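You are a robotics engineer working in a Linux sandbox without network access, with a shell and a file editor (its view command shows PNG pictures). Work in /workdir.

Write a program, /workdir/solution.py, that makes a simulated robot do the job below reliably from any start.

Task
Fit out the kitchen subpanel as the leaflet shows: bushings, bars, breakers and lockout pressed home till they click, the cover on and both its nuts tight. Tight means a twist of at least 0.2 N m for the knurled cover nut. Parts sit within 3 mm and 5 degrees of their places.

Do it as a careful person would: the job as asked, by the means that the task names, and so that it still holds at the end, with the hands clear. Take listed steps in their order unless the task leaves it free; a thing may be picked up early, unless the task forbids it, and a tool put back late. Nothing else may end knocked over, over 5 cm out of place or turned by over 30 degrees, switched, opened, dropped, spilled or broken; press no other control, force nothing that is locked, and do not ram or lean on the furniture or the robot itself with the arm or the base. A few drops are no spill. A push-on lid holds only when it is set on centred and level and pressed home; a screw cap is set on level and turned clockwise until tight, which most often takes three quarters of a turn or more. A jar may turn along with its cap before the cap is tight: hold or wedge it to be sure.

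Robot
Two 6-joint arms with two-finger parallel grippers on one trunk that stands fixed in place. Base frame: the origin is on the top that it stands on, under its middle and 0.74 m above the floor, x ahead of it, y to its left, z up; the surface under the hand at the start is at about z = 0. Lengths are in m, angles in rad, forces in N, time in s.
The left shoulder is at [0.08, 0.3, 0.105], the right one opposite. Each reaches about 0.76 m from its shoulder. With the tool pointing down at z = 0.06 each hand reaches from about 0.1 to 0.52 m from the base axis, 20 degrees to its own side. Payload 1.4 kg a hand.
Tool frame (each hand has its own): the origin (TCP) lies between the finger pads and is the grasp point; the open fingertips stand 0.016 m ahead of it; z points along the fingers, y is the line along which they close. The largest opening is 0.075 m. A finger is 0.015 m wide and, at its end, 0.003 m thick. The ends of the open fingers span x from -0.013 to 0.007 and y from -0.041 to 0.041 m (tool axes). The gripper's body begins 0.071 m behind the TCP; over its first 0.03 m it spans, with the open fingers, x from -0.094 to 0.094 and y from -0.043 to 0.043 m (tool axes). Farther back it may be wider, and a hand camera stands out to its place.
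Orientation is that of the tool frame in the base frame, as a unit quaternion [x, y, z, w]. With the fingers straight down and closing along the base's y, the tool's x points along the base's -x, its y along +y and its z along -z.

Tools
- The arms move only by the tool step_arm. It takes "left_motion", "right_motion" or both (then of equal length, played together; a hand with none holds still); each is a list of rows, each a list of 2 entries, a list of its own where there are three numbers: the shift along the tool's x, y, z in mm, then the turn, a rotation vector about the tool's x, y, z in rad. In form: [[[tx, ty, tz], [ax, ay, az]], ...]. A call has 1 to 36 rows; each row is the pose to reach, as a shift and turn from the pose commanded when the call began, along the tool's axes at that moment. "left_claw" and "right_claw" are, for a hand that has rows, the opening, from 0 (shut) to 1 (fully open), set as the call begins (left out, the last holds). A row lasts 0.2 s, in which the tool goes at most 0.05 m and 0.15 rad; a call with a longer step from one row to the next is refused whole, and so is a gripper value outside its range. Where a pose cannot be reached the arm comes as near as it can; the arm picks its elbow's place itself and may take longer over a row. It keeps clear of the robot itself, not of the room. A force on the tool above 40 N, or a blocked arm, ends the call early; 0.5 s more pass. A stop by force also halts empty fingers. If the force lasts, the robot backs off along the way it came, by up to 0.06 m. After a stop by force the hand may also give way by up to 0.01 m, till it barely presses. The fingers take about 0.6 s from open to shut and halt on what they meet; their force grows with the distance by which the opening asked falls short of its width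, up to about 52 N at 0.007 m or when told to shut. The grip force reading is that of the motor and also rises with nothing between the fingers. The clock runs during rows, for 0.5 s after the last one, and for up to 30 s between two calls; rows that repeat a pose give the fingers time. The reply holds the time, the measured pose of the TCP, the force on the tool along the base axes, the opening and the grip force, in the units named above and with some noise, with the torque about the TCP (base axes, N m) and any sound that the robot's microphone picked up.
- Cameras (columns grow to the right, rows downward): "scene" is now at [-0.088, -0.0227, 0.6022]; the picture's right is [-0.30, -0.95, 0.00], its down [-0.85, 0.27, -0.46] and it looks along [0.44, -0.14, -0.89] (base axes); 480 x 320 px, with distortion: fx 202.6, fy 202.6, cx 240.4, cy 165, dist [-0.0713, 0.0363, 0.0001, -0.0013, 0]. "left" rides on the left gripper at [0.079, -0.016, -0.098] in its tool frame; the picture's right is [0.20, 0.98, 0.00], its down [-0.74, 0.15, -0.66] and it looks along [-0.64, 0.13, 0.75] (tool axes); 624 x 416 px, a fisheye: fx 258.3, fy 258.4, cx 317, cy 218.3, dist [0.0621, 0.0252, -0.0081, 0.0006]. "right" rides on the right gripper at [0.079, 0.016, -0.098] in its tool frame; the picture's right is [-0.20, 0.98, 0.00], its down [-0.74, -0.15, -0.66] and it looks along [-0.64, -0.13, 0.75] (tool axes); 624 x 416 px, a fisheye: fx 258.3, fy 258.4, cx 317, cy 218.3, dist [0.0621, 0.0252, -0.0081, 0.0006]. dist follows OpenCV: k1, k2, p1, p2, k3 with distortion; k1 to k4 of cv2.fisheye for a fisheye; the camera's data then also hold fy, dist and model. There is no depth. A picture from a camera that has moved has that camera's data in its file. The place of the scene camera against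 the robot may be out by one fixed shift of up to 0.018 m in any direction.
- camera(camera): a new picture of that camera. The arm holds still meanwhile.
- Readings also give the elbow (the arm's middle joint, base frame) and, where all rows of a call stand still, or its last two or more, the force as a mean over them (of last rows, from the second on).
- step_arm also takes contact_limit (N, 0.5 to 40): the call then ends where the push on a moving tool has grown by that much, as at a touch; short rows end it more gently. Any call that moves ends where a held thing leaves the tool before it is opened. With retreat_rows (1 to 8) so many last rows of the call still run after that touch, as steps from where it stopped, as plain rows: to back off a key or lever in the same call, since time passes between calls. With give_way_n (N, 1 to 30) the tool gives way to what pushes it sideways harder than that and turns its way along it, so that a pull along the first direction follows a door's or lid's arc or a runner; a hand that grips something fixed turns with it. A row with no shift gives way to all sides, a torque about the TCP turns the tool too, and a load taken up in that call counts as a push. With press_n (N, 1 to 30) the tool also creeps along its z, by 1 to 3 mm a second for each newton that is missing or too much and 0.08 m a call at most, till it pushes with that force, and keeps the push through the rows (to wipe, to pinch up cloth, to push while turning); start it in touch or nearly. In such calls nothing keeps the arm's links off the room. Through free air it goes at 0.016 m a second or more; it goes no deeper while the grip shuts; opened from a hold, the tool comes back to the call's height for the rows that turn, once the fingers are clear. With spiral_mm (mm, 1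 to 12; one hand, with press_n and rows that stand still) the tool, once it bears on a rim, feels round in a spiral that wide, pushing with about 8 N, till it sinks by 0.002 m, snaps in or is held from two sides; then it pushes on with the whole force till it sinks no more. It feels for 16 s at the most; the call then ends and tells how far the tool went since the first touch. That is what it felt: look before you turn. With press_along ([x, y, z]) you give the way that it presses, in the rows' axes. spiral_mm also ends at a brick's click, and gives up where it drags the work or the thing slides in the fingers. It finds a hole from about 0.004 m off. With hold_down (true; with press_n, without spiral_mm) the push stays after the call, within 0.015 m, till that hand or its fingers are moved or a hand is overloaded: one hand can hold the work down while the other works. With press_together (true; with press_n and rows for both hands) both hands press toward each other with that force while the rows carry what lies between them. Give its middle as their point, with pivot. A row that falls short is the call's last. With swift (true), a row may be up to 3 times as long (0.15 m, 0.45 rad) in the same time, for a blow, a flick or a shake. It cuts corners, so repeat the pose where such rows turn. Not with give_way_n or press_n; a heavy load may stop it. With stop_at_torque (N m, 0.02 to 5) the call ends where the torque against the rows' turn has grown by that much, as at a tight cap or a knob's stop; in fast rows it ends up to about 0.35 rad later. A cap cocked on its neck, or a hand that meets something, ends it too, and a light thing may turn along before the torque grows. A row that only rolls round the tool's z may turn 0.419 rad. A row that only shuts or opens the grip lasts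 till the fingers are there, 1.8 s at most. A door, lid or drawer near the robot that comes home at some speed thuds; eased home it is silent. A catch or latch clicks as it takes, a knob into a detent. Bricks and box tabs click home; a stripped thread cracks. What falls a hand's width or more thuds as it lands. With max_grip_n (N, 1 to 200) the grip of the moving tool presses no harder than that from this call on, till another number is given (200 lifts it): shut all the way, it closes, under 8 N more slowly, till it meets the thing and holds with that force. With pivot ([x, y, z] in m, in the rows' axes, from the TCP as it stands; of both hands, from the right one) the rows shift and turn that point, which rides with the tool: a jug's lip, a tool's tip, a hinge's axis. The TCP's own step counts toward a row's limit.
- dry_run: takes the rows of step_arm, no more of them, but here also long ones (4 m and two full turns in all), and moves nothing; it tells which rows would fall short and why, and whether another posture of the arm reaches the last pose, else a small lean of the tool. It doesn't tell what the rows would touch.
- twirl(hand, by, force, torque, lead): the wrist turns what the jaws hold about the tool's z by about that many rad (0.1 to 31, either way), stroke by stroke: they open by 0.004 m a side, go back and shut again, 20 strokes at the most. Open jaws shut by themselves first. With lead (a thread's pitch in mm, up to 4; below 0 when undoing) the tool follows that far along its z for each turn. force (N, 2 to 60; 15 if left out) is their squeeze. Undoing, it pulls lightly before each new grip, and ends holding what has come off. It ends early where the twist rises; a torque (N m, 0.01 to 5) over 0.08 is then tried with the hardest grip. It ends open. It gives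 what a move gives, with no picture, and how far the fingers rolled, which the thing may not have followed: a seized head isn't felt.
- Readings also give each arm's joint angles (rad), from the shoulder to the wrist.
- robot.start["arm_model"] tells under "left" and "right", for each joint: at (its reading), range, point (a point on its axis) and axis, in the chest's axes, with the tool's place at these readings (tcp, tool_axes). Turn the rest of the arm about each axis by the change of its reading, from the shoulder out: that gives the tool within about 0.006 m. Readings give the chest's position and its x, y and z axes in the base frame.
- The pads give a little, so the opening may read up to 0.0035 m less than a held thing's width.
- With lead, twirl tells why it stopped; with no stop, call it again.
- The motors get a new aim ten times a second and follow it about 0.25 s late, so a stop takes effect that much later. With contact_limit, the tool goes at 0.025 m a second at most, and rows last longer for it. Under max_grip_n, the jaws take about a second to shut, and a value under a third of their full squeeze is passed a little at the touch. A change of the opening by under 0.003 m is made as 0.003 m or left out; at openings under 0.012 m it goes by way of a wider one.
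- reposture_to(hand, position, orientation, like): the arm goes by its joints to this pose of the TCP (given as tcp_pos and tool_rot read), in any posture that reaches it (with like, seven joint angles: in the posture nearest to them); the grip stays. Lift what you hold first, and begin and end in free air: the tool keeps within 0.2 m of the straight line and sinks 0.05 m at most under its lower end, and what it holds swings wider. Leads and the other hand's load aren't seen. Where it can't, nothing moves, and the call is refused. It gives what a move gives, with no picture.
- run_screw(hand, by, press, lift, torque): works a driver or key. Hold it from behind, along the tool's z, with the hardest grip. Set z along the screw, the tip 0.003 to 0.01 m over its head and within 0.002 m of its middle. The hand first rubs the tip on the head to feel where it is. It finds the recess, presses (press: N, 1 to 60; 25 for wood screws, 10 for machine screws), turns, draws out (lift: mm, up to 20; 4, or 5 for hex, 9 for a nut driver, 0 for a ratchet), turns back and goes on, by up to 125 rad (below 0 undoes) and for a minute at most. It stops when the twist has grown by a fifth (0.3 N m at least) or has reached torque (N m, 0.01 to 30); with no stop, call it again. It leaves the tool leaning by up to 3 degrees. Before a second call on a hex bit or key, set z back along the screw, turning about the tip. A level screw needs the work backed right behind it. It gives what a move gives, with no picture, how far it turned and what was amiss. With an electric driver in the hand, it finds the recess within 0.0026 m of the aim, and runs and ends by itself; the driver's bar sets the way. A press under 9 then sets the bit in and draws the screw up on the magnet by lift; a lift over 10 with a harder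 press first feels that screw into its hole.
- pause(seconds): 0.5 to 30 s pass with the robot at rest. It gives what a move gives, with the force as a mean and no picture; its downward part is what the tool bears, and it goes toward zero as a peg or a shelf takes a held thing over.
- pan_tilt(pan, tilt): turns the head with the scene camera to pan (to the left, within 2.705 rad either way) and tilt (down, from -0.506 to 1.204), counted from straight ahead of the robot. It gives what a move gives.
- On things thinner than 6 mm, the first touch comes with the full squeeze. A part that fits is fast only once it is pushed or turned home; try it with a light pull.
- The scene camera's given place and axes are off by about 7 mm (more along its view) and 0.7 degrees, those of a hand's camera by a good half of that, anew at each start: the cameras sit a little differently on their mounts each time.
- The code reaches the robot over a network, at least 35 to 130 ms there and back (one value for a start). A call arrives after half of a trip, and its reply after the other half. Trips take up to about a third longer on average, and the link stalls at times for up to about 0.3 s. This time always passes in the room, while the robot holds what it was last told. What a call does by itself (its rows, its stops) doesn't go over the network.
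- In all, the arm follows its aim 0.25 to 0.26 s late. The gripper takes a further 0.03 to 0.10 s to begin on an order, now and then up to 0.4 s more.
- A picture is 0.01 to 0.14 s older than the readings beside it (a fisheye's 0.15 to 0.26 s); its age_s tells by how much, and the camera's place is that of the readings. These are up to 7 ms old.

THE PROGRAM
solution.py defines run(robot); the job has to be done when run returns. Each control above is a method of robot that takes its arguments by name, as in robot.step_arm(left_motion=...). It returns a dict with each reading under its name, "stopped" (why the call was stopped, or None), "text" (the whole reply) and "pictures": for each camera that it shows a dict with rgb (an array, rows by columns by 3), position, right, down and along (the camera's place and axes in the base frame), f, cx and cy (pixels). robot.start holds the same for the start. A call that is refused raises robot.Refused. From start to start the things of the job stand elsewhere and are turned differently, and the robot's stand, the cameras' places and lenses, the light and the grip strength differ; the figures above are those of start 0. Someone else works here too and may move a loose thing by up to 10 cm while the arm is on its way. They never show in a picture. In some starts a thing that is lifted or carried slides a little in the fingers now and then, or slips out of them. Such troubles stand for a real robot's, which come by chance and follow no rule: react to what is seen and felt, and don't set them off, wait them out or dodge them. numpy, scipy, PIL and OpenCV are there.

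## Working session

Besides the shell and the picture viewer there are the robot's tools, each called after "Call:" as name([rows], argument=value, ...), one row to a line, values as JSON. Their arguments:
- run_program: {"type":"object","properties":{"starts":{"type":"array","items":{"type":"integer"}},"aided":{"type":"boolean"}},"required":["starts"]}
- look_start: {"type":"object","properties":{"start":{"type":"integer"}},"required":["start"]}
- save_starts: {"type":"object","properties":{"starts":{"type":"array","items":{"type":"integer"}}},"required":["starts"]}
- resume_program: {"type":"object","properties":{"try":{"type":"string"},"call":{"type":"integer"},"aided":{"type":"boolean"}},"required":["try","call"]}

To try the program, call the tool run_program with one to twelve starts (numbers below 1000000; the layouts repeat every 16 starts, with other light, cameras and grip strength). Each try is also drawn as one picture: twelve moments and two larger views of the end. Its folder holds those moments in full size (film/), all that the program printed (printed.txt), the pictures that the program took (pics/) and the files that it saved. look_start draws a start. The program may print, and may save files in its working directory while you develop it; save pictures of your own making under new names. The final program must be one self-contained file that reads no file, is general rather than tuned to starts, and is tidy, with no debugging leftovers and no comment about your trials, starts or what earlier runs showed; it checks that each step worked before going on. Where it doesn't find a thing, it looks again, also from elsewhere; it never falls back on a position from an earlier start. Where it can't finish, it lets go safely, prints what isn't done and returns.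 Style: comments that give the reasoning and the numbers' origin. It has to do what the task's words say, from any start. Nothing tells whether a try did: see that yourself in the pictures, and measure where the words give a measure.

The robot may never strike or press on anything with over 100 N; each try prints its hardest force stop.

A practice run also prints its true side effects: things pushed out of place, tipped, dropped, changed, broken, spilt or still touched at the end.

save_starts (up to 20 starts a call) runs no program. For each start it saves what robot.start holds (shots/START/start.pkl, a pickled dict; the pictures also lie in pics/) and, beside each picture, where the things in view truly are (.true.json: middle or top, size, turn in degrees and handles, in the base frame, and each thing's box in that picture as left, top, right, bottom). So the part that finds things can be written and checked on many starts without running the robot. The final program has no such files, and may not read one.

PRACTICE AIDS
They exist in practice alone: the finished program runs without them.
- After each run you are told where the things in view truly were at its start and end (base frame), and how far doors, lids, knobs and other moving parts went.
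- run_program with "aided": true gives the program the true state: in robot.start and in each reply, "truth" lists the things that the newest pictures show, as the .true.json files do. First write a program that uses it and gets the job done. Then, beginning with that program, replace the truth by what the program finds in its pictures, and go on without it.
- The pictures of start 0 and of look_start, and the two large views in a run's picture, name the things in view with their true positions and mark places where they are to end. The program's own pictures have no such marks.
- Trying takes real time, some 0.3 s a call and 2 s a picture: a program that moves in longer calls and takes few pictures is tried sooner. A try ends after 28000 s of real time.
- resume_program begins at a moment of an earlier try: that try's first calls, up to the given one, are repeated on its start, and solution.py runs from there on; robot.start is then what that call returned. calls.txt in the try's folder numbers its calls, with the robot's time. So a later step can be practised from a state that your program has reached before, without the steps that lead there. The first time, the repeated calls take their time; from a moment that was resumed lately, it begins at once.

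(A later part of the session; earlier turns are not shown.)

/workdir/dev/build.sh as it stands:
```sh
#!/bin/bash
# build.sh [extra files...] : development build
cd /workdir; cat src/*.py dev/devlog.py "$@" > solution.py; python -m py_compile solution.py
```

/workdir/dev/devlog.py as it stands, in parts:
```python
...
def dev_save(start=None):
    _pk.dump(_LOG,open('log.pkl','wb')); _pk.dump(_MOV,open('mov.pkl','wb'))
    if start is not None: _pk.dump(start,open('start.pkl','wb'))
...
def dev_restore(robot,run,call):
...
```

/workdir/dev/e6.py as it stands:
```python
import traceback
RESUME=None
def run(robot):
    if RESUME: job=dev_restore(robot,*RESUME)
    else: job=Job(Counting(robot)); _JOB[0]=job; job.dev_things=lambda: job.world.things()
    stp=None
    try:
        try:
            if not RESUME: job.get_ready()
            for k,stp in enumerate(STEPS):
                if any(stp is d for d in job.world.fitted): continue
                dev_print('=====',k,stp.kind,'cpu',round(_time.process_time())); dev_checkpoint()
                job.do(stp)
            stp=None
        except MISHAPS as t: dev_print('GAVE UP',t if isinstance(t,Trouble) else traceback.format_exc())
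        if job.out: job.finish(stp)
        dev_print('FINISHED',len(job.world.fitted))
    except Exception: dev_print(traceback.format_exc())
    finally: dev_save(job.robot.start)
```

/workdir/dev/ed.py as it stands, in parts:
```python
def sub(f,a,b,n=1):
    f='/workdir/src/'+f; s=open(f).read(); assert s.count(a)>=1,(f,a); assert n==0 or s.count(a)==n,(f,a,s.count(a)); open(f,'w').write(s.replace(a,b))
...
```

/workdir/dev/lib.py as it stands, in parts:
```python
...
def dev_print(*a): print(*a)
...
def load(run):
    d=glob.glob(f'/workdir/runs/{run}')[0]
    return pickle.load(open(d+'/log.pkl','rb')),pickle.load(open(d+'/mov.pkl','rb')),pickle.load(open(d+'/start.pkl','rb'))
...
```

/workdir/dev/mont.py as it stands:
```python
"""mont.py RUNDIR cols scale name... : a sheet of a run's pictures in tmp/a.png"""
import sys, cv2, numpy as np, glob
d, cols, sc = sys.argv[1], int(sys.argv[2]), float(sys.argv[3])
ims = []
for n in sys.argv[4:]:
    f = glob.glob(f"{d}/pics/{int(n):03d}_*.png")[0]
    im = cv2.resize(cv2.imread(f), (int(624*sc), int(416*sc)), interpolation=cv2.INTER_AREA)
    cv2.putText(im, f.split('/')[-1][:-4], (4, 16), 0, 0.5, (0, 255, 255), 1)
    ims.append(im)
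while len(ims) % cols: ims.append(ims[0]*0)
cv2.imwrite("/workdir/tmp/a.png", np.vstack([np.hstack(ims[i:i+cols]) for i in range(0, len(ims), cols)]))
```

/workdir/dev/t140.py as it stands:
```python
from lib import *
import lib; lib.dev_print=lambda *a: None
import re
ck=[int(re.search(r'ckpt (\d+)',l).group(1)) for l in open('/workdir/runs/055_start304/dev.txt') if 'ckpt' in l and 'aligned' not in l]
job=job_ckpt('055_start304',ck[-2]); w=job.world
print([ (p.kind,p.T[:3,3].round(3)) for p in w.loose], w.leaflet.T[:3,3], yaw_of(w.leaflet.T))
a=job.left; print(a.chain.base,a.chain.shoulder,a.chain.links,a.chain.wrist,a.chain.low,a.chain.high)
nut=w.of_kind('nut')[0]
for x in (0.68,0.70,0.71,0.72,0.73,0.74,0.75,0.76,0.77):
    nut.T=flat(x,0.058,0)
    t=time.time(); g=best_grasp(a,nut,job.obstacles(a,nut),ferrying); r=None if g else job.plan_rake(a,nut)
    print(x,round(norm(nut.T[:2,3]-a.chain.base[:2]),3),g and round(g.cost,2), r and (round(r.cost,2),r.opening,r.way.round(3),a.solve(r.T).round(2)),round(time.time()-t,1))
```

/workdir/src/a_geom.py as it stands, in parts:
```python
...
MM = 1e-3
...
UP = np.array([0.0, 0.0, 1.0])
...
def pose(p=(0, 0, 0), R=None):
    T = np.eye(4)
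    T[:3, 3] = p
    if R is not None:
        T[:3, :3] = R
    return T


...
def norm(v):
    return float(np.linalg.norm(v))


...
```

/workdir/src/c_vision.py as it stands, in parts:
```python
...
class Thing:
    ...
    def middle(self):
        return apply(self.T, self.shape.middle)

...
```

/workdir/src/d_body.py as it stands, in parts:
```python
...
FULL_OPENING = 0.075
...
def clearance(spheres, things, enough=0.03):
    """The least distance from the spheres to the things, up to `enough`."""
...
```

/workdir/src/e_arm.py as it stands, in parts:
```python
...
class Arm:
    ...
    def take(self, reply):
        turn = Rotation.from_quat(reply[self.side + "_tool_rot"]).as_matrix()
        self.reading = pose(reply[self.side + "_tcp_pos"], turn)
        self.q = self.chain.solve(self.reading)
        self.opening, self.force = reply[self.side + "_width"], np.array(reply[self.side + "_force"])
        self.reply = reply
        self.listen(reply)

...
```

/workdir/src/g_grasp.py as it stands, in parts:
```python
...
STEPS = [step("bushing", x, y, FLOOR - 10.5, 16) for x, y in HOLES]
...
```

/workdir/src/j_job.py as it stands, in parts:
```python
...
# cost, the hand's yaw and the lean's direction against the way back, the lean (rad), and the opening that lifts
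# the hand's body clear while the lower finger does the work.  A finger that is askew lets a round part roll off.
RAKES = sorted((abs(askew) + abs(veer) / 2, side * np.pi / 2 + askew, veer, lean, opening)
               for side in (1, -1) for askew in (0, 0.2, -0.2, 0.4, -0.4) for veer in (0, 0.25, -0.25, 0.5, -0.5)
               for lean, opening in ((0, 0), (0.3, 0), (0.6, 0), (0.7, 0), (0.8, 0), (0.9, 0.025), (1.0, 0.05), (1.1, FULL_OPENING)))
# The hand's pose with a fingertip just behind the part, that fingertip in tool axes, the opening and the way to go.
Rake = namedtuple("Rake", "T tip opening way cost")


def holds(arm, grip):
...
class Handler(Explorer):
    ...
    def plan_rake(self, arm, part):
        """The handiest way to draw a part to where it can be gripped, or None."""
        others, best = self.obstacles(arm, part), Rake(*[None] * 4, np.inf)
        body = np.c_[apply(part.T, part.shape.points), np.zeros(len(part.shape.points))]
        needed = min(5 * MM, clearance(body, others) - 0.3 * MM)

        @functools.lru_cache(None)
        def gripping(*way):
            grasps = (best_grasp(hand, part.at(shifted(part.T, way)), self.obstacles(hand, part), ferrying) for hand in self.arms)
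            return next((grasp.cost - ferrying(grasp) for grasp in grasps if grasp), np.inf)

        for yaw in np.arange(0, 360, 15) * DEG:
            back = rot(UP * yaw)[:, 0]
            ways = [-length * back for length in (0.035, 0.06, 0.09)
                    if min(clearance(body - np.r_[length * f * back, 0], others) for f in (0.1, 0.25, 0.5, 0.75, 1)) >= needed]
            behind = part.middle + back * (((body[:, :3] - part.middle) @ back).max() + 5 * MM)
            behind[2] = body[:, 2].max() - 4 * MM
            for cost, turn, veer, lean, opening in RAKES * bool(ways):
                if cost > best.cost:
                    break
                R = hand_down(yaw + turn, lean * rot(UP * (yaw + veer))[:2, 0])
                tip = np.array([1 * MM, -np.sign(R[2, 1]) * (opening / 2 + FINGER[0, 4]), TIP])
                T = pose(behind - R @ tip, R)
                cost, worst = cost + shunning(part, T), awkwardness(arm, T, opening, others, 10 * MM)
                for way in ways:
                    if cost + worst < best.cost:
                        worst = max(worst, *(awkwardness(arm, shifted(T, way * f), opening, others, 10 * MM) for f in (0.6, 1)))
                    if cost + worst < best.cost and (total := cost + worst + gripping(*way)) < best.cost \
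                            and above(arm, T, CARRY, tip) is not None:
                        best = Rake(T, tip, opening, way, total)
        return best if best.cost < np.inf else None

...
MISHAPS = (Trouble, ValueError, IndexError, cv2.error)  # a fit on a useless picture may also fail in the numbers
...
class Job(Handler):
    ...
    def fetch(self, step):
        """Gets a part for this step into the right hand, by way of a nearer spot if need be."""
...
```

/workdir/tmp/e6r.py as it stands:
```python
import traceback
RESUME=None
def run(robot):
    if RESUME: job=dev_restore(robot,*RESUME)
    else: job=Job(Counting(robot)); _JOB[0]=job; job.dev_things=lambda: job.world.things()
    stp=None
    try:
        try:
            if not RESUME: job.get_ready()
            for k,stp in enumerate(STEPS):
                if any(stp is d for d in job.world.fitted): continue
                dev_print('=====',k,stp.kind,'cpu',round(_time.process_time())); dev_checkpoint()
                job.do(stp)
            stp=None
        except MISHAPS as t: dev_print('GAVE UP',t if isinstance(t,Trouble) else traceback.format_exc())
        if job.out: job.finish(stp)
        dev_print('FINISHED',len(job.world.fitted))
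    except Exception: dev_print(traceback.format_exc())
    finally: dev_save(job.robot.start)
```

View /workdir/tmp/a.png

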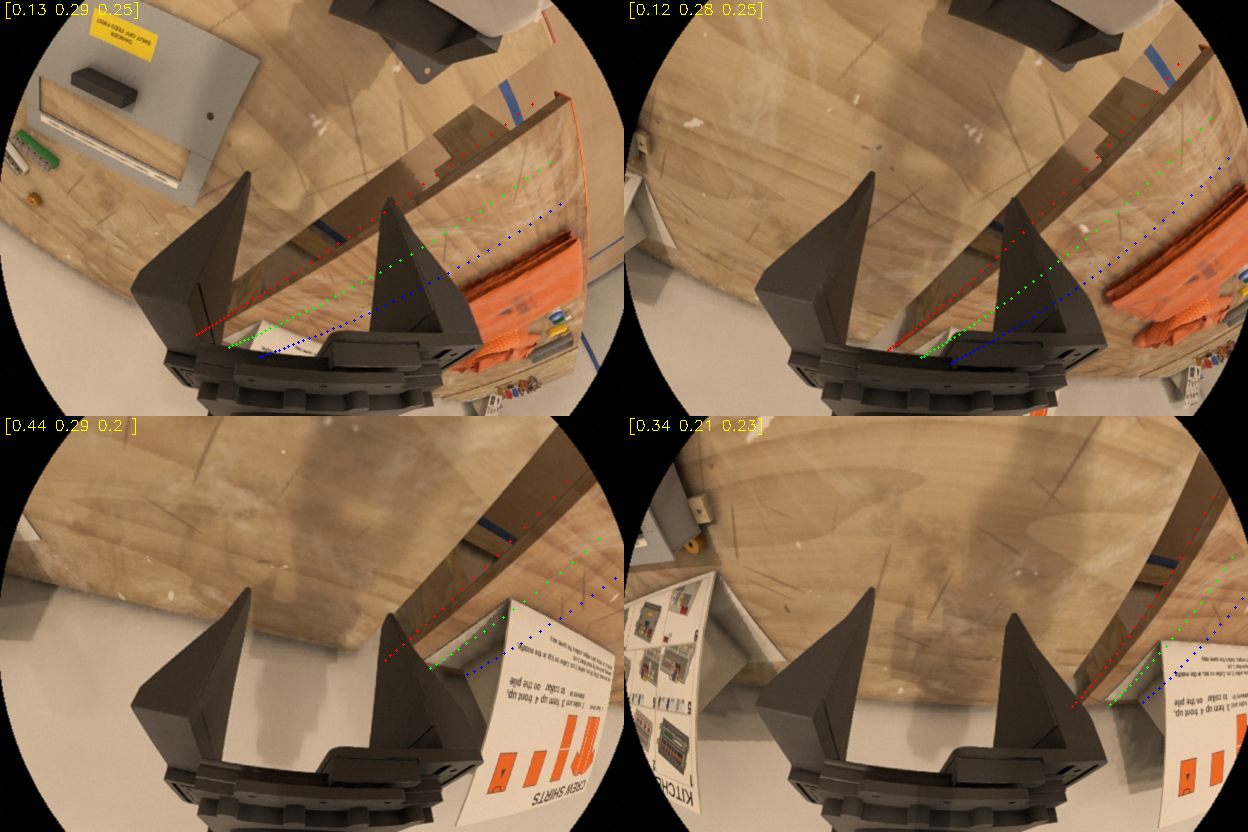

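```bash
cd /workdir && cat > /tmp/p1.py <<'E'
from ed import *
between=None
sub('j_job.py','''# the hand's body clear while the lower finger does the work.  A finger that is askew lets a round part roll off.
RAKES = sorted((abs(askew) + abs(veer) / 2, side * np.pi / 2 + askew, veer, lean, opening)
               for side in (1, -1) for askew in (0, 0.2, -0.2, 0.4, -0.4) for veer in (0, 0.25, -0.25, 0.5, -0.5)
               for lean, opening in ((0, 0), (0.3, 0), (0.6, 0), (0.7, 0), (0.8, 0), (0.9, 0.025), (1.0, 0.05), (1.1, FULL_OPENING)))
''','''# the hand's body clear while the lower finger does the work.  A finger that is askew lets a round part roll off.
# At the very end of the arm's reach the finger lies LEVEL, and draws the part by the friction on its top.
LEVEL = 1.27
RAKES = sorted((abs(askew) + abs(veer) / 2 + 5 * max(0, lean - 1.1), side * np.pi / 2 + askew, veer, lean, opening)
               for side in (1, -1) for askew in (0, 0.2, -0.2, 0.4, -0.4) for veer in (0, 0.25, -0.25, 0.5, -0.5)
               for lean, opening in [(0, 0), (0.3, 0), (0.6, 0), (0.7, 0), (0.8, 0), (0.9, 0.025), (1.0, 0.05)]
               + [(lean, FULL_OPENING) for lean in (1.1, 1.19, LEVEL)])
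''')
sub('j_job.py','''for length in (0.035, 0.06, 0.09)''','''for length in (0.035, 0.06, 0.09, 0.13)''')
sub('j_job.py','''            behind[2] = body[:, 2].max() - 4 * MM
''','''            behind[2] = top[2] - 4 * MM
''')
sub('j_job.py','''        needed = min(5 * MM, clearance(body, others) - 0.3 * MM)

        @functools''','''        needed, top = min(5 * MM, clearance(body, others) - 0.3 * MM), np.r_[part.middle[:2], body[:, 2].max()]

        @functools''')
sub('j_job.py','''                T = pose(behind - R @ tip, R)''','''                T = pose((top if lean == LEVEL else behind) - R @ tip, R)''')
sub('j_job.py','''# The hand's pose with a fingertip just behind the part, that''','''# The hand's pose with a fingertip at the part, that''')
E
cd dev && PYTHONPATH=.:$PYTHONPATH python /tmp/p1.py && sed -i 's/for x in (0.68,0.70,0.71,0.72,0.73,0.74,0.75,0.76,0.77)/for x in (0.68,0.72,0.74,0.75,0.76,0.77,0.775,0.78)/; s/r.opening,r.way/round(np.arccos(-r.T[2,2]),2),r.way/' t140.py && python t140.py
```

```text
[('nut', array([0.581, 0.051, 0.   ])), ('lockout', array([ 0.182, -0.573, -0.003]))] [ 0.5   -0.202  0.   ] -0.00849310769202564
[0.06 0.3  0.  ] [0.02  0.105] [0.264 0.252 0.074] [-0.044  0.    -0.166] [-3.019 -0.489 -2.814 -0.205 -1.536 -2.06 ] [2.583 3.107 0.205 2.867 1.536 2.059]
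0.68 0.666 None (np.float64(0.53), np.float64(1.1), array([-0.092,  0.092, -0.   ]), array([-0.2 ,  0.37, -0.49,  1.14, -0.52,  1.28])) 9.2
0.72 0.703 None (np.float64(0.67), np.float64(1.1), array([-0.113,  0.065, -0.   ]), array([-0.38,  0.42, -0.61,  1.29, -0.14, -1.64])) 7.2
0.74 0.722 None (np.float64(1.16), np.float64(1.1), array([-0.092,  0.092, -0.   ]), array([-0.38,  0.33, -0.48,  1.24, -0.14, -1.89])) 7.4
0.75 0.731 None (np.float64(1.7), np.float64(1.27), array([-0.113,  0.065, -0.   ]), array([-0.2 ,  0.3 , -0.51,  1.46, -0.32,  1.47])) 7.1
0.76 0.741 None (np.float64(1.72), np.float64(1.27), array([-0.113,  0.065, -0.   ]), array([-0.34,  0.38, -0.68,  1.56, -0.18, -1.63])) 6.6
0.77 0.75 None (np.float64(2.05), np.float64(1.27), array([-0.092,  0.092, -0.   ]), array([-0.26,  0.29, -0.49,  1.42, -0.5 , -1.74])) 4.6
0.775 0.755 None None 1.8
0.78 0.76 None None 1.0
```

```bash
cd /workdir && cat > /tmp/p1.py <<'E'
from ed import *
sub('j_job.py','''(total := cost + worst + gripping(*way))''','''(total := cost + worst + gripping(*way) + 0.4 * (norm(way) > 0.1))''')
E
cd dev && PYTHONPATH=.:$PYTHONPATH python /tmp/p1.py; cd ..; tail -n 34 runs/054_start304/calls.txt | tr '\n' ';'; ls runs/054_start304/pics/*.png | tail -n 12 | xargs -n1 basename | tr '\n' ' '; python - <<'E'
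import pickle
s=pickle.load(open('/workdir/runs/055_start304/ckpt_631.pkl','rb')); print(s['fitted'],s['out'],s['loose'],s['arms']['right']['reply'].keys())
E
```

```text
621 1156.5 s step_arm;622 1158.8 s step_arm;623 1160.5 s step_arm;624 1160.6 s camera;625 1167.1 s step_arm;626 1168.7 s step_arm;627 1168.9 s camera;628 1183.4 s step_arm;629 1187.7 s step_arm;630 1187.8 s camera;631 1200.9 s step_arm;632 1201.1 s camera;633 1209.1 s step_arm;634 1210.8 s step_arm;635 1210.9 s camera;636 1217.9 s step_arm;637 1219.6 s step_arm;638 1219.8 s camera;639 1227.6 s step_arm;640 1229.2 s step_arm;641 1229.4 s camera;642 1237.2 s step_arm;643 1238.9 s step_arm;644 1239.0 s camera;645 1246.4 s step_arm;646 1248.1 s step_arm;647 1248.2 s camera;648 1254.3 s step_arm;649 1256.0 s step_arm;650 1256.2 s camera;651 1261.2 s step_arm;652 1262.9 s step_arm;653 1263.0 s camera;654 1269.9 s step_arm;607_right.png 676_right.png 679_right.png 683_left.png 685_left.png 688_left.png 691_left.png 694_left.png 697_left.png 701_left.png 704_left.png 707_left.png [0, 1, 2, 3, 4, 5, 6, 7, 8, 9, 10, 11, 12, 13, 14] right [('nut', array([[ 9.99999999e-01, -3.29112575e-05,  5.94976315e-08,
         5.81418272e-01],
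       [ 3.29112575e-05,  9.99999999e-01, -4.90881929e-08,
         5.07715594e-02],
       [-5.94960159e-08,  4.90901511e-08,  1.00000000e+00,
         4.08333981e-04],
       [ 0.00000000e+00,  0.00000000e+00,  0.00000000e+00,
         1.00000000e+00]]), 0.0, False), ('lockout', array([[ 5.70750966e-01, -8.21123215e-01,  6.83678926e-08,
         1.82236826e-01],
       [ 8.21123215e-01,  5.70750966e-01,  7.12810244e-08,
        -5.73186811e-01],
       [-9.75515446e-08,  1.54547503e-08,  1.00000000e+00,
        -2.73888327e-03],
       [ 0.00000000e+00,  0.00000000e+00,  0.00000000e+00,
         1.00000000e+00]]), 0.0, False)] dict_keys(['stopped', 'text', 'time', 'left_tcp_pos', 'left_tool_rot', 'left_force', 'left_torque', 'left_width', 'left_grasp_force', 'left_joint angles', 'left_elbow', 'right_tcp_pos', 'right_tool_rot', 'right_force', 'right_torque', 'right_width', 'right_grasp_force', 'right_joint angles', 'right_elbow', "right joints allow a turn about the tool's z of", 'chest position', 'chest axes', 'head pan, tilt'])
```

```bash
cd /workdir && cat > dev/e18.py <<'E'
import traceback
def run(robot):
    now=robot.start
    job=dev_restore(robot,'055_start304',631); job.robot.n=626
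    for a in job.arms:
        a.take({**now,'text':''}); a.aim=a.reading; a.bias=np.zeros(6); a.aim_guessed=True
    job.world.loose=[p for p in job.world.loose if p.kind!='nut']; job.last_seen=np.array([0.65,0.07,0.007])
    try:
        try:
            job.fetch(STEPS[15])
        except MISHAPS as t: dev_print('GAVE UP',t if isinstance(t,Trouble) else traceback.format_exc())
        dev_print('FINISHED',len(job.world.fitted))
    except Exception: dev_print(traceback.format_exc())
    finally: dev_save(job.robot.start)
E
dev/build.sh dev/e18.py
```

```text
(no output)
```

Call:
resume_program(try="054_start304", call=626)

```text
start 304: the program ran to its end; ended at 1352 s after 84 calls; force stops 0; side effects: sp nut2 is still touched; picture: runs/056_start304/film.png
truly, at the start (base frame, m): subpanel cover middle [0.284, 0.178, 0.015], turned -111.0 degrees; cable bushing middle [0.182, -0.287, 0.011], turned -65.0 degrees; cable bushing middle [0.152, -0.374, 0.011], turned -94.0 degrees; cable bushing middle [0.175, -0.453, 0.011], turned -76.0 degrees; cable bushing middle [0.244, -0.588, 0.011], turned -120.0 degrees; white neutral bar middle [0.464, 0.069, 0.011], turned -77.0 degrees; green ground bar middle [0.568, 0.144, 0.011], turned -119.0 degrees; wide main breaker middle [0.425, -0.367, 0.034], turned -106.0 degrees; yellow topped breaker middle [0.326, -0.487, 0.034], turned -91.0 degrees; blue topped breaker middle [0.315, -0.335, 0.034], turned -105.0 degrees; white topped breaker middle [0.501, -0.511, 0.034], turned -99.0 degrees; yellow topped breaker middle [0.453, -0.45, 0.034], turned -99.0 degrees; yellow topped breaker middle [0.432, -0.569, 0.034], turned -78.0 degrees; blue topped breaker middle [0.314,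 -0.416, 0.034], turned -86.0 degrees; knurled cover nut middle [0.58, 0.051, 0.007], turned -98.0 degrees; knurled cover nut middle [0.652, 0.069, 0.007], turned -125.0 degrees
truly, at the end (base frame, m): subpanel cover middle [0.33, -0.151, 0.077], turned -90.0 degrees; wide main breaker middle [0.375, -0.066, 0.054], turned -90.0 degrees; blue topped breaker middle [0.375, -0.136, 0.054], turned -90.0 degrees; yellow topped breaker middle [0.375, -0.108, 0.054], turned -90.0 degrees; knurled cover nut middle [0.3, -0.031, 0.072], turned -176.0 degrees; knurled cover nut middle [0.225, 0.044, 0.079], turned 111.0 degrees; handle lockout middle [0.182, -0.569, 0.01], turned -35.0 degrees; leaflet middle [0.595, -0.204, 0.133], turned -91.0 degrees
```

```bash
cd /workdir && cut -c1-200 runs/056_start304/dev.txt; python dev/mont.py runs/056_start304 4 0.62 $(ls runs/056_start304/pics | grep png | tail -n 16 | cut -c1-3 | sed 's/^0*//')
```

```text
[1182s p1 m1]     new nut [ 0.746  0.057 -0.001] 0 up [-0. -0.  1.] -1.0
[1182s p1 m1] survey right [ 0.57  0.88 -0.8   0.62 -0.01 -0.83] missing []
[1182s p1 m1]   rake left [ 0.746  0.057 -0.001] [-0.3   0.29 -0.44  1.28 -0.46 -1.77] [ 0.001 -0.04   0.018] 0.075 [-0.064  0.064 -0.   ] 1.411344803433801
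[1217s p3 m11]   note left stopped in row 2 (left hand): the force on the tool changed by as much as was asked; the commanded pose now lies on the row's line, as far along as the tool got ["stopped in
[1217s p3 m11]   rake on [ 7.1 -2.2  6.8] [ 2.8 -0.8  0.1]
[1222s p4 m12]   raked [-44.8  55.5   2.7] [ 6.  -4.   6.2]
[1226s p6 m14]     see nut -0.44 0.01 63 0.13 [-0.2  0.6 -0.2 -0.  -0.   0. ]
[1226s p6 m14]     new nut [ 0.731  0.075 -0.003] 0 up [-0. -0.  1.] -2.7
[1226s p6 m14]   rake left [ 0.731  0.075 -0.003] [-0.34  0.38 -0.56  1.26 -0.17 -1.66] [ 0.001 -0.04   0.018] 0.075 [-0.078  0.045 -0.   ] 0.8689064196889079
[1251s p8 m23]   note left stopped in row 2 (left hand): the force on the tool changed by as much as was asked; the commanded pose now lies on the row's line, as far along as the tool got ["stopped in
[1251s p8 m23]   rake on [ 7.  -2.3  5.9] [-5.7  1.  -1. ]
[1256s p9 m24]   raked [-51.3  34.9   1.2] [ 5.3 -3.3  5.5]
[1260s p11 m26]     see nut -0.42 0.07 24 0.12 [-2.3 -2.6  0.8  0.  -0.  -0. ]
[1274s p12 m27]     new nut [ 0.676  0.116 -0.004] 0 up [-0. -0.  1.] -4.4
[1274s p12 m27] survey left [-0.21  0.76 -0.6   0.42  0.01  0.03] missing []
[1277s p13 m28]   pick left nut 90 [-1.  -4.2  0.5  0.   0.   0. ] z -4.0 cost 1.67 lean 0.78 0.0 play 8.0 0
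[1280s p14 m29]   pick left nut 24 [ 1.1 -1.1  0.5  0.   0.   0. ] z -3.5 cost 1.67 lean 0.78 0.0 play 8.0 0
[1290s p14 m37]   note left stopped in row 2 (left hand): the force on the tool changed by as much as was asked; the commanded pose now lies on the row's line, as far along as the tool got ["stopped i
[1290s p14 m37]   bench 0.8 [-5.2  1.8  0.2]
[1295s p14 m42]   at grasp [-0.5 -0.5  0.2] [ 9.2 -2.1  0.1]
[1297s p14 m43]   gripped 23.1 25 [ 0.1 -0.4  2.1] [ 5.6 -1.6  2. ]
[1297s p15 m43]     hold 0.8 48 [ 0.1  0.1 -0.8 -0.   0.   0. ]
[1299s p15 m44]   set down at [0.22 0.04 0.  ] up [0. 0. 1.] 0.44 [-0.69  1.32 -1.8   0.36 -0.79 -1.71]
[1309s p16 m45]     held 268 0.85 [-0.  -0.  -0.2] 0.84 [-0.1 -0.1 -0.7] 23.1
[1318s p16 m49]   note left stopped in row 2 (left hand): the force on the tool changed by as much as was asked; the commanded pose now lies on the row's line, as far along as the tool got ["stopped i
[1318s p16 m49]   down [ 0.7  1.  -1.   0.3 -0.3  0.5] [0.7 0.3 0.8]
[1335s p18 m53]   pick right nut 87 [-3.4 -0.9  2.6  0.   0.   0. ] z 1.5 cost 0.27 lean 0.0 0.0 play 8.0 0
[1337s p19 m54]   pick right nut 24 [-0.2 -0.1  0.1  0.   0.   0. ] z 1.6 cost 0.27 lean 0.0 0.0 play 8.0 0
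[1345s p19 m59]   note right stopped in row 2 (right hand): the force on the tool changed by as much as was asked; the commanded pose now lies on the row's line, as far along as the tool got ["stopped
[1345s p19 m59]   bench -0.3 [-1.1 -1.9  1. ]
[1348s p19 m62]   at grasp [-0.2 -0.8 -0.4] [-0.7 -1.3 -1.5]
[1350s p19 m63]   gripped 24.8 25 [0.8 0.5 1.1] [-2.8 -3.3 -0.8]
[1350s p20 m63]     hold 0.79 56 [-0.7  0.1 -0.4  0.1 -0.2 -0. ]
[1352s p20 m64] FINISHED 15
```

View /workdir/tmp/a.png

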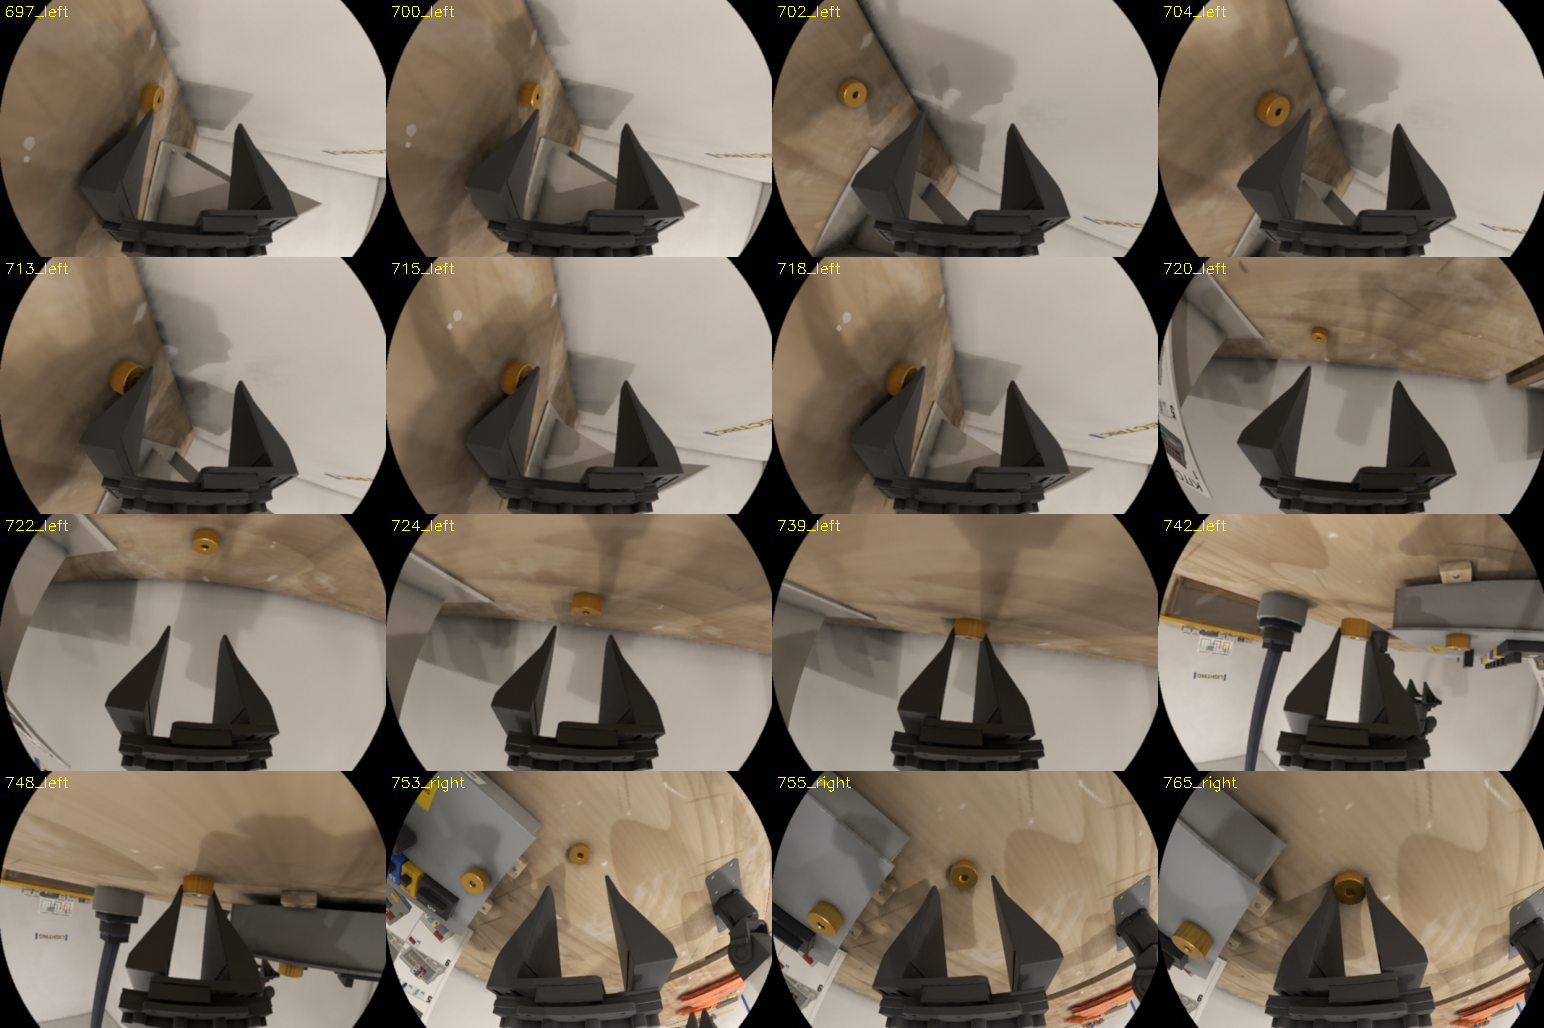

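```bash
cd /workdir && sed 's/^    try:\n        try://' dev/e18.py | sed 's/^    now=robot.start/    now=robot.start; RAKES[:]=[r for r in RAKES if r[3]==LEVEL]/' > dev/e19.py && dev/build.sh dev/e19.py
```

```text
(no output)
```

Call:
resume_program(try="054_start304", call=626)

```text
start 304: the program ran to its end; ended at 1336 s after 84 calls; force stops 0; side effects: sp nut2 is still touched; picture: runs/057_start304/film.png
truly, at the start (base frame, m): subpanel cover middle [0.284, 0.178, 0.015], turned -111.0 degrees; cable bushing middle [0.182, -0.287, 0.011], turned -65.0 degrees; cable bushing middle [0.152, -0.374, 0.011], turned -94.0 degrees; cable bushing middle [0.175, -0.453, 0.011], turned -76.0 degrees; cable bushing middle [0.244, -0.588, 0.011], turned -120.0 degrees; white neutral bar middle [0.464, 0.069, 0.011], turned -77.0 degrees; green ground bar middle [0.568, 0.144, 0.011], turned -119.0 degrees; wide main breaker middle [0.425, -0.367, 0.034], turned -106.0 degrees; yellow topped breaker middle [0.326, -0.487, 0.034], turned -91.0 degrees; blue topped breaker middle [0.315, -0.335, 0.034], turned -105.0 degrees; white topped breaker middle [0.501, -0.511, 0.034], turned -99.0 degrees; yellow topped breaker middle [0.453, -0.45, 0.034], turned -99.0 degrees; yellow topped breaker middle [0.432, -0.569, 0.034], turned -78.0 degrees; blue topped breaker middle [0.314, -0.416, 0.034], turned -86.0 degrees; knurled cover nut middle [0.58, 0.051, 0.007], turned -98.0 degrees; knurled cover nut middle [0.652, 0.069, 0.007], turned -125.0 degrees
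truly, at the end (base frame, m): subpanel cover middle [0.33, -0.151, 0.077], turned -90.0 degrees; cable bushing middle [0.262, -0.06, 0.018], turned -93.0 degrees; wide main breaker middle [0.375, -0.066, 0.054], turned -90.0 degrees; blue topped breaker middle [0.375, -0.136, 0.054], turned -90.0 degrees; yellow topped breaker middle [0.375, -0.108, 0.054], turned -90.0 degrees; knurled cover nut middle [0.3, -0.031, 0.072], turned -176.0 degrees; knurled cover nut middle [0.225, 0.046, 0.079], turned 111.0 degrees; handle lockout middle [0.182, -0.569, 0.01], turned -35.0 degrees; leaflet middle [0.595, -0.204, 0.133], turned -91.0 degrees
```

```bash
cd /workdir && grep -v "note left stopped" runs/057_start304/dev.txt | cut -c1-200 | head -40; python dev/mont.py runs/057_start304 4 0.62 $(ls runs/057_start304/pics | grep png | awk -F_ '$1>677' | head -n 16 | cut -c1-3 | sed 's/^0*//')
```

```text
[1182s p1 m1]     new nut [ 0.746  0.058 -0.001] 0 up [-0.  0.  1.] -1.2
[1182s p1 m1] survey right [ 0.57  0.88 -0.8   0.62 -0.01 -0.83] missing []
[1182s p1 m1]   rake left [ 0.746  0.058 -0.001] [-0.2   0.32 -0.56  1.49 -0.32  1.47] [0.001 0.04  0.018] 0.075 [-0.078  0.045 -0.   ] 1.7801621301781652
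[1213s p3 m11]   rake on [ 6.6 -1.8  3.5] [0.8 0.  0.3]
[1218s p4 m12]   raked [-57.4  39.   -0.2] [ 6.7 -2.6  5.9]
[1222s p6 m14]     see nut -0.42 0.06 66 0.14 [-1.6 -2.9 -0.7  0.  -0.   0. ]
[1222s p6 m14]     new nut [ 0.719  0.069 -0.003] 0 up [-0. -0.  1.] -2.8
[1222s p6 m14]   rake left [ 0.719  0.069 -0.003] [-0.13  0.3  -0.51  1.4  -0.63  1.35] [0.001 0.04  0.018] 0.075 [-0.064  0.064 -0.   ] 1.6846498964660281
[1245s p8 m22]   rake on [ 3.4 -4.4  3.8] [0.8 0.  0.4]
[1250s p9 m23]   raked [-48.2  54.9  -0.3] [ 7.4 -1.9  6.1]
[1254s p11 m25]     see nut -0.18 0.27 73 0.15 [ 11.8 -11.5  -0.5   0.    0.1  -0. ]
[1254s p11 m25]     new nut [ 0.671  0.122 -0.002] 0 up [-0. -0.  1.] -2.5
[1258s p12 m26]   pick left nut 88 [-4.1  1.4 -0.7  0.   0.   0. ] z -3.1 cost 1.58 lean 0.78 0.0 play 8.0 0
[1261s p13 m27]   pick left nut 24 [-0.1  0.1  1.2  0.   0.   0. ] z -2.0 cost 1.58 lean 0.78 0.0 play 8.0 0
[1273s p13 m36]   bench -0.8 [-4.3  1.8 -0.9]
[1279s p13 m43]   at grasp [-1.1  0.4 -1.6] [ 1.9  0.1 -0.2]
[1281s p13 m44]   gripped 23.4 25 [-0.9  0.3 -1.6] [-2.4  0.6  0.5]
[1281s p14 m44]     hold 0.65 38 [-0.7  0.3 -0.2  0.1  0.1 -0.1]
[1283s p14 m45]   set down at [0.22 0.04 0.  ] up [0. 0. 1.] 0.45 [-0.68  1.32 -1.81  0.37 -0.79 -1.71]
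[1293s p15 m46]     held 253 0.89 [-0.3  0.1 -0.6] 0.90 [-0.3  0.1 -0.6] 23.4
[1302s p15 m50]   down [-1.7 -2.  -1.7 -0.3 -0.5 -0.2] [ 1.9 -1.   0.7]
[1319s p17 m54]   pick right nut 88 [-4.5  0.3  3.7  0.   0.   0. ] z 2.0 cost 0.27 lean 0.0 0.0 play 8.0 0
[1321s p18 m55]   pick right nut 24 [-1.2 -0.4 -1.6  0.   0.   0. ] z 0.4 cost 0.27 lean 0.0 0.0 play 8.0 0
[1330s p18 m61]   note right stopped in row 2 (right hand): the force on the tool changed by as much as was asked; the commanded pose now lies on the row's line, as far along as the tool got ["stopped
[1330s p18 m61]   bench 1.0 [-1.6 -3.3 -0.2]
[1332s p18 m63]   at grasp [ 0.2  0.  -0.7] [ 2.6  6.6 -1.1]
[1334s p18 m64]   gripped 24.8 25 [ 0.1 -0.8 -0.8] [ 0.5 -1.3  0.5]
[1334s p19 m64]     hold 0.66 54 [-0.6 -0.1 -0.4  0.  -0.1  0. ]
[1336s p19 m65] FINISHED 15
```

View /workdir/tmp/a.png

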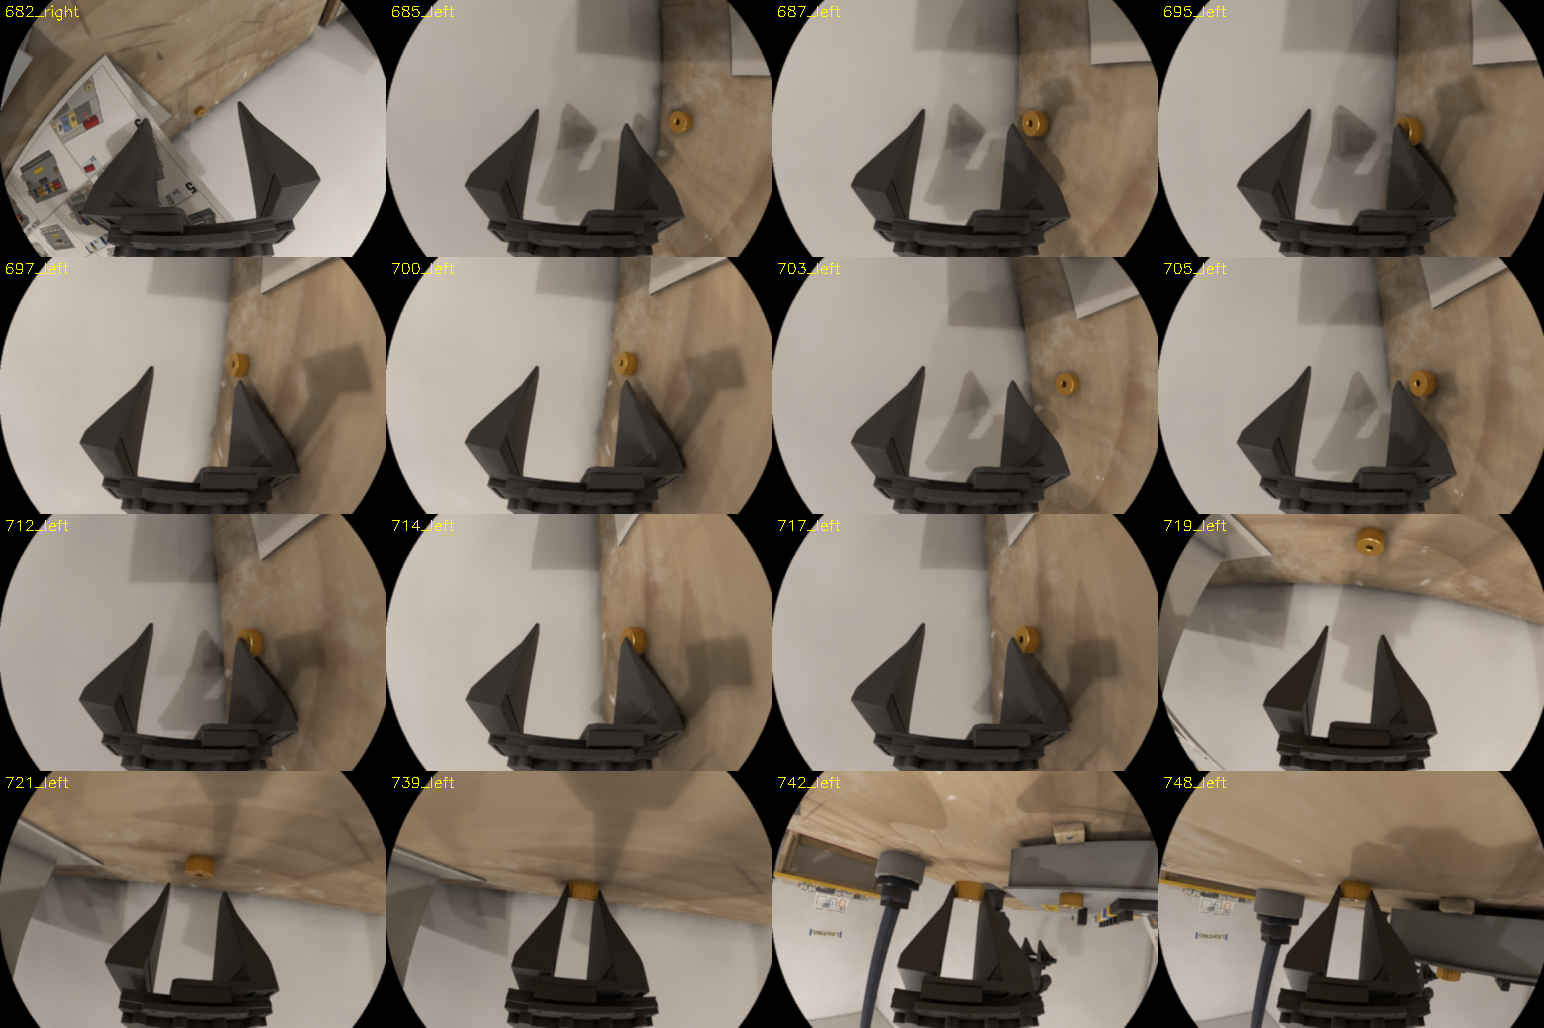

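```bash
cd /workdir; ls; wc -l src/*.py; grep -n "range(6)" src/*.py; cat dev/final.sh dev/res.sh
```

```text
__pycache__
dev
pics
runs
shots
solution.py
src
src_013
src_019
src_025
src_026
src_028
src_031
src_032
src_036
src_042
src_044
src_053
src_054
start0
tmp
   164 src/a_geom.py
   201 src/b_shapes.py
   224 src/c_vision.py
   330 src/c_vision2.py
   216 src/d_body.py
   214 src/e_arm.py
   123 src/f_route.py
   129 src/g_grasp.py
    86 src/g_tipped.py
   105 src/h_world.py
   142 src/i_job.py
   703 src/j_job.py
  2637 total
src/e_arm.py:163:        for k in range(6):
src/j_job.py:392:        for _ in range(6):
#!/bin/bash
# final.sh : the program as delivered
cd /workdir; (cat dev/header.txt; cat src/*.py | grep -v '#DEV$') > solution.py; python -m py_compile solution.py && grep -c "dev_" solution.py; wc -l solution.py
#!/bin/bash
# res.sh [run call] : development build, resuming from a checkpoint if given
cd /workdir; if [ -n "$1" ]; then sed "s/^RESUME=None/RESUME=('$1',$2)/" dev/e6.py > tmp/e6r.py; else cp dev/e6.py tmp/e6r.py; fi; dev/build.sh tmp/e6r.py
```

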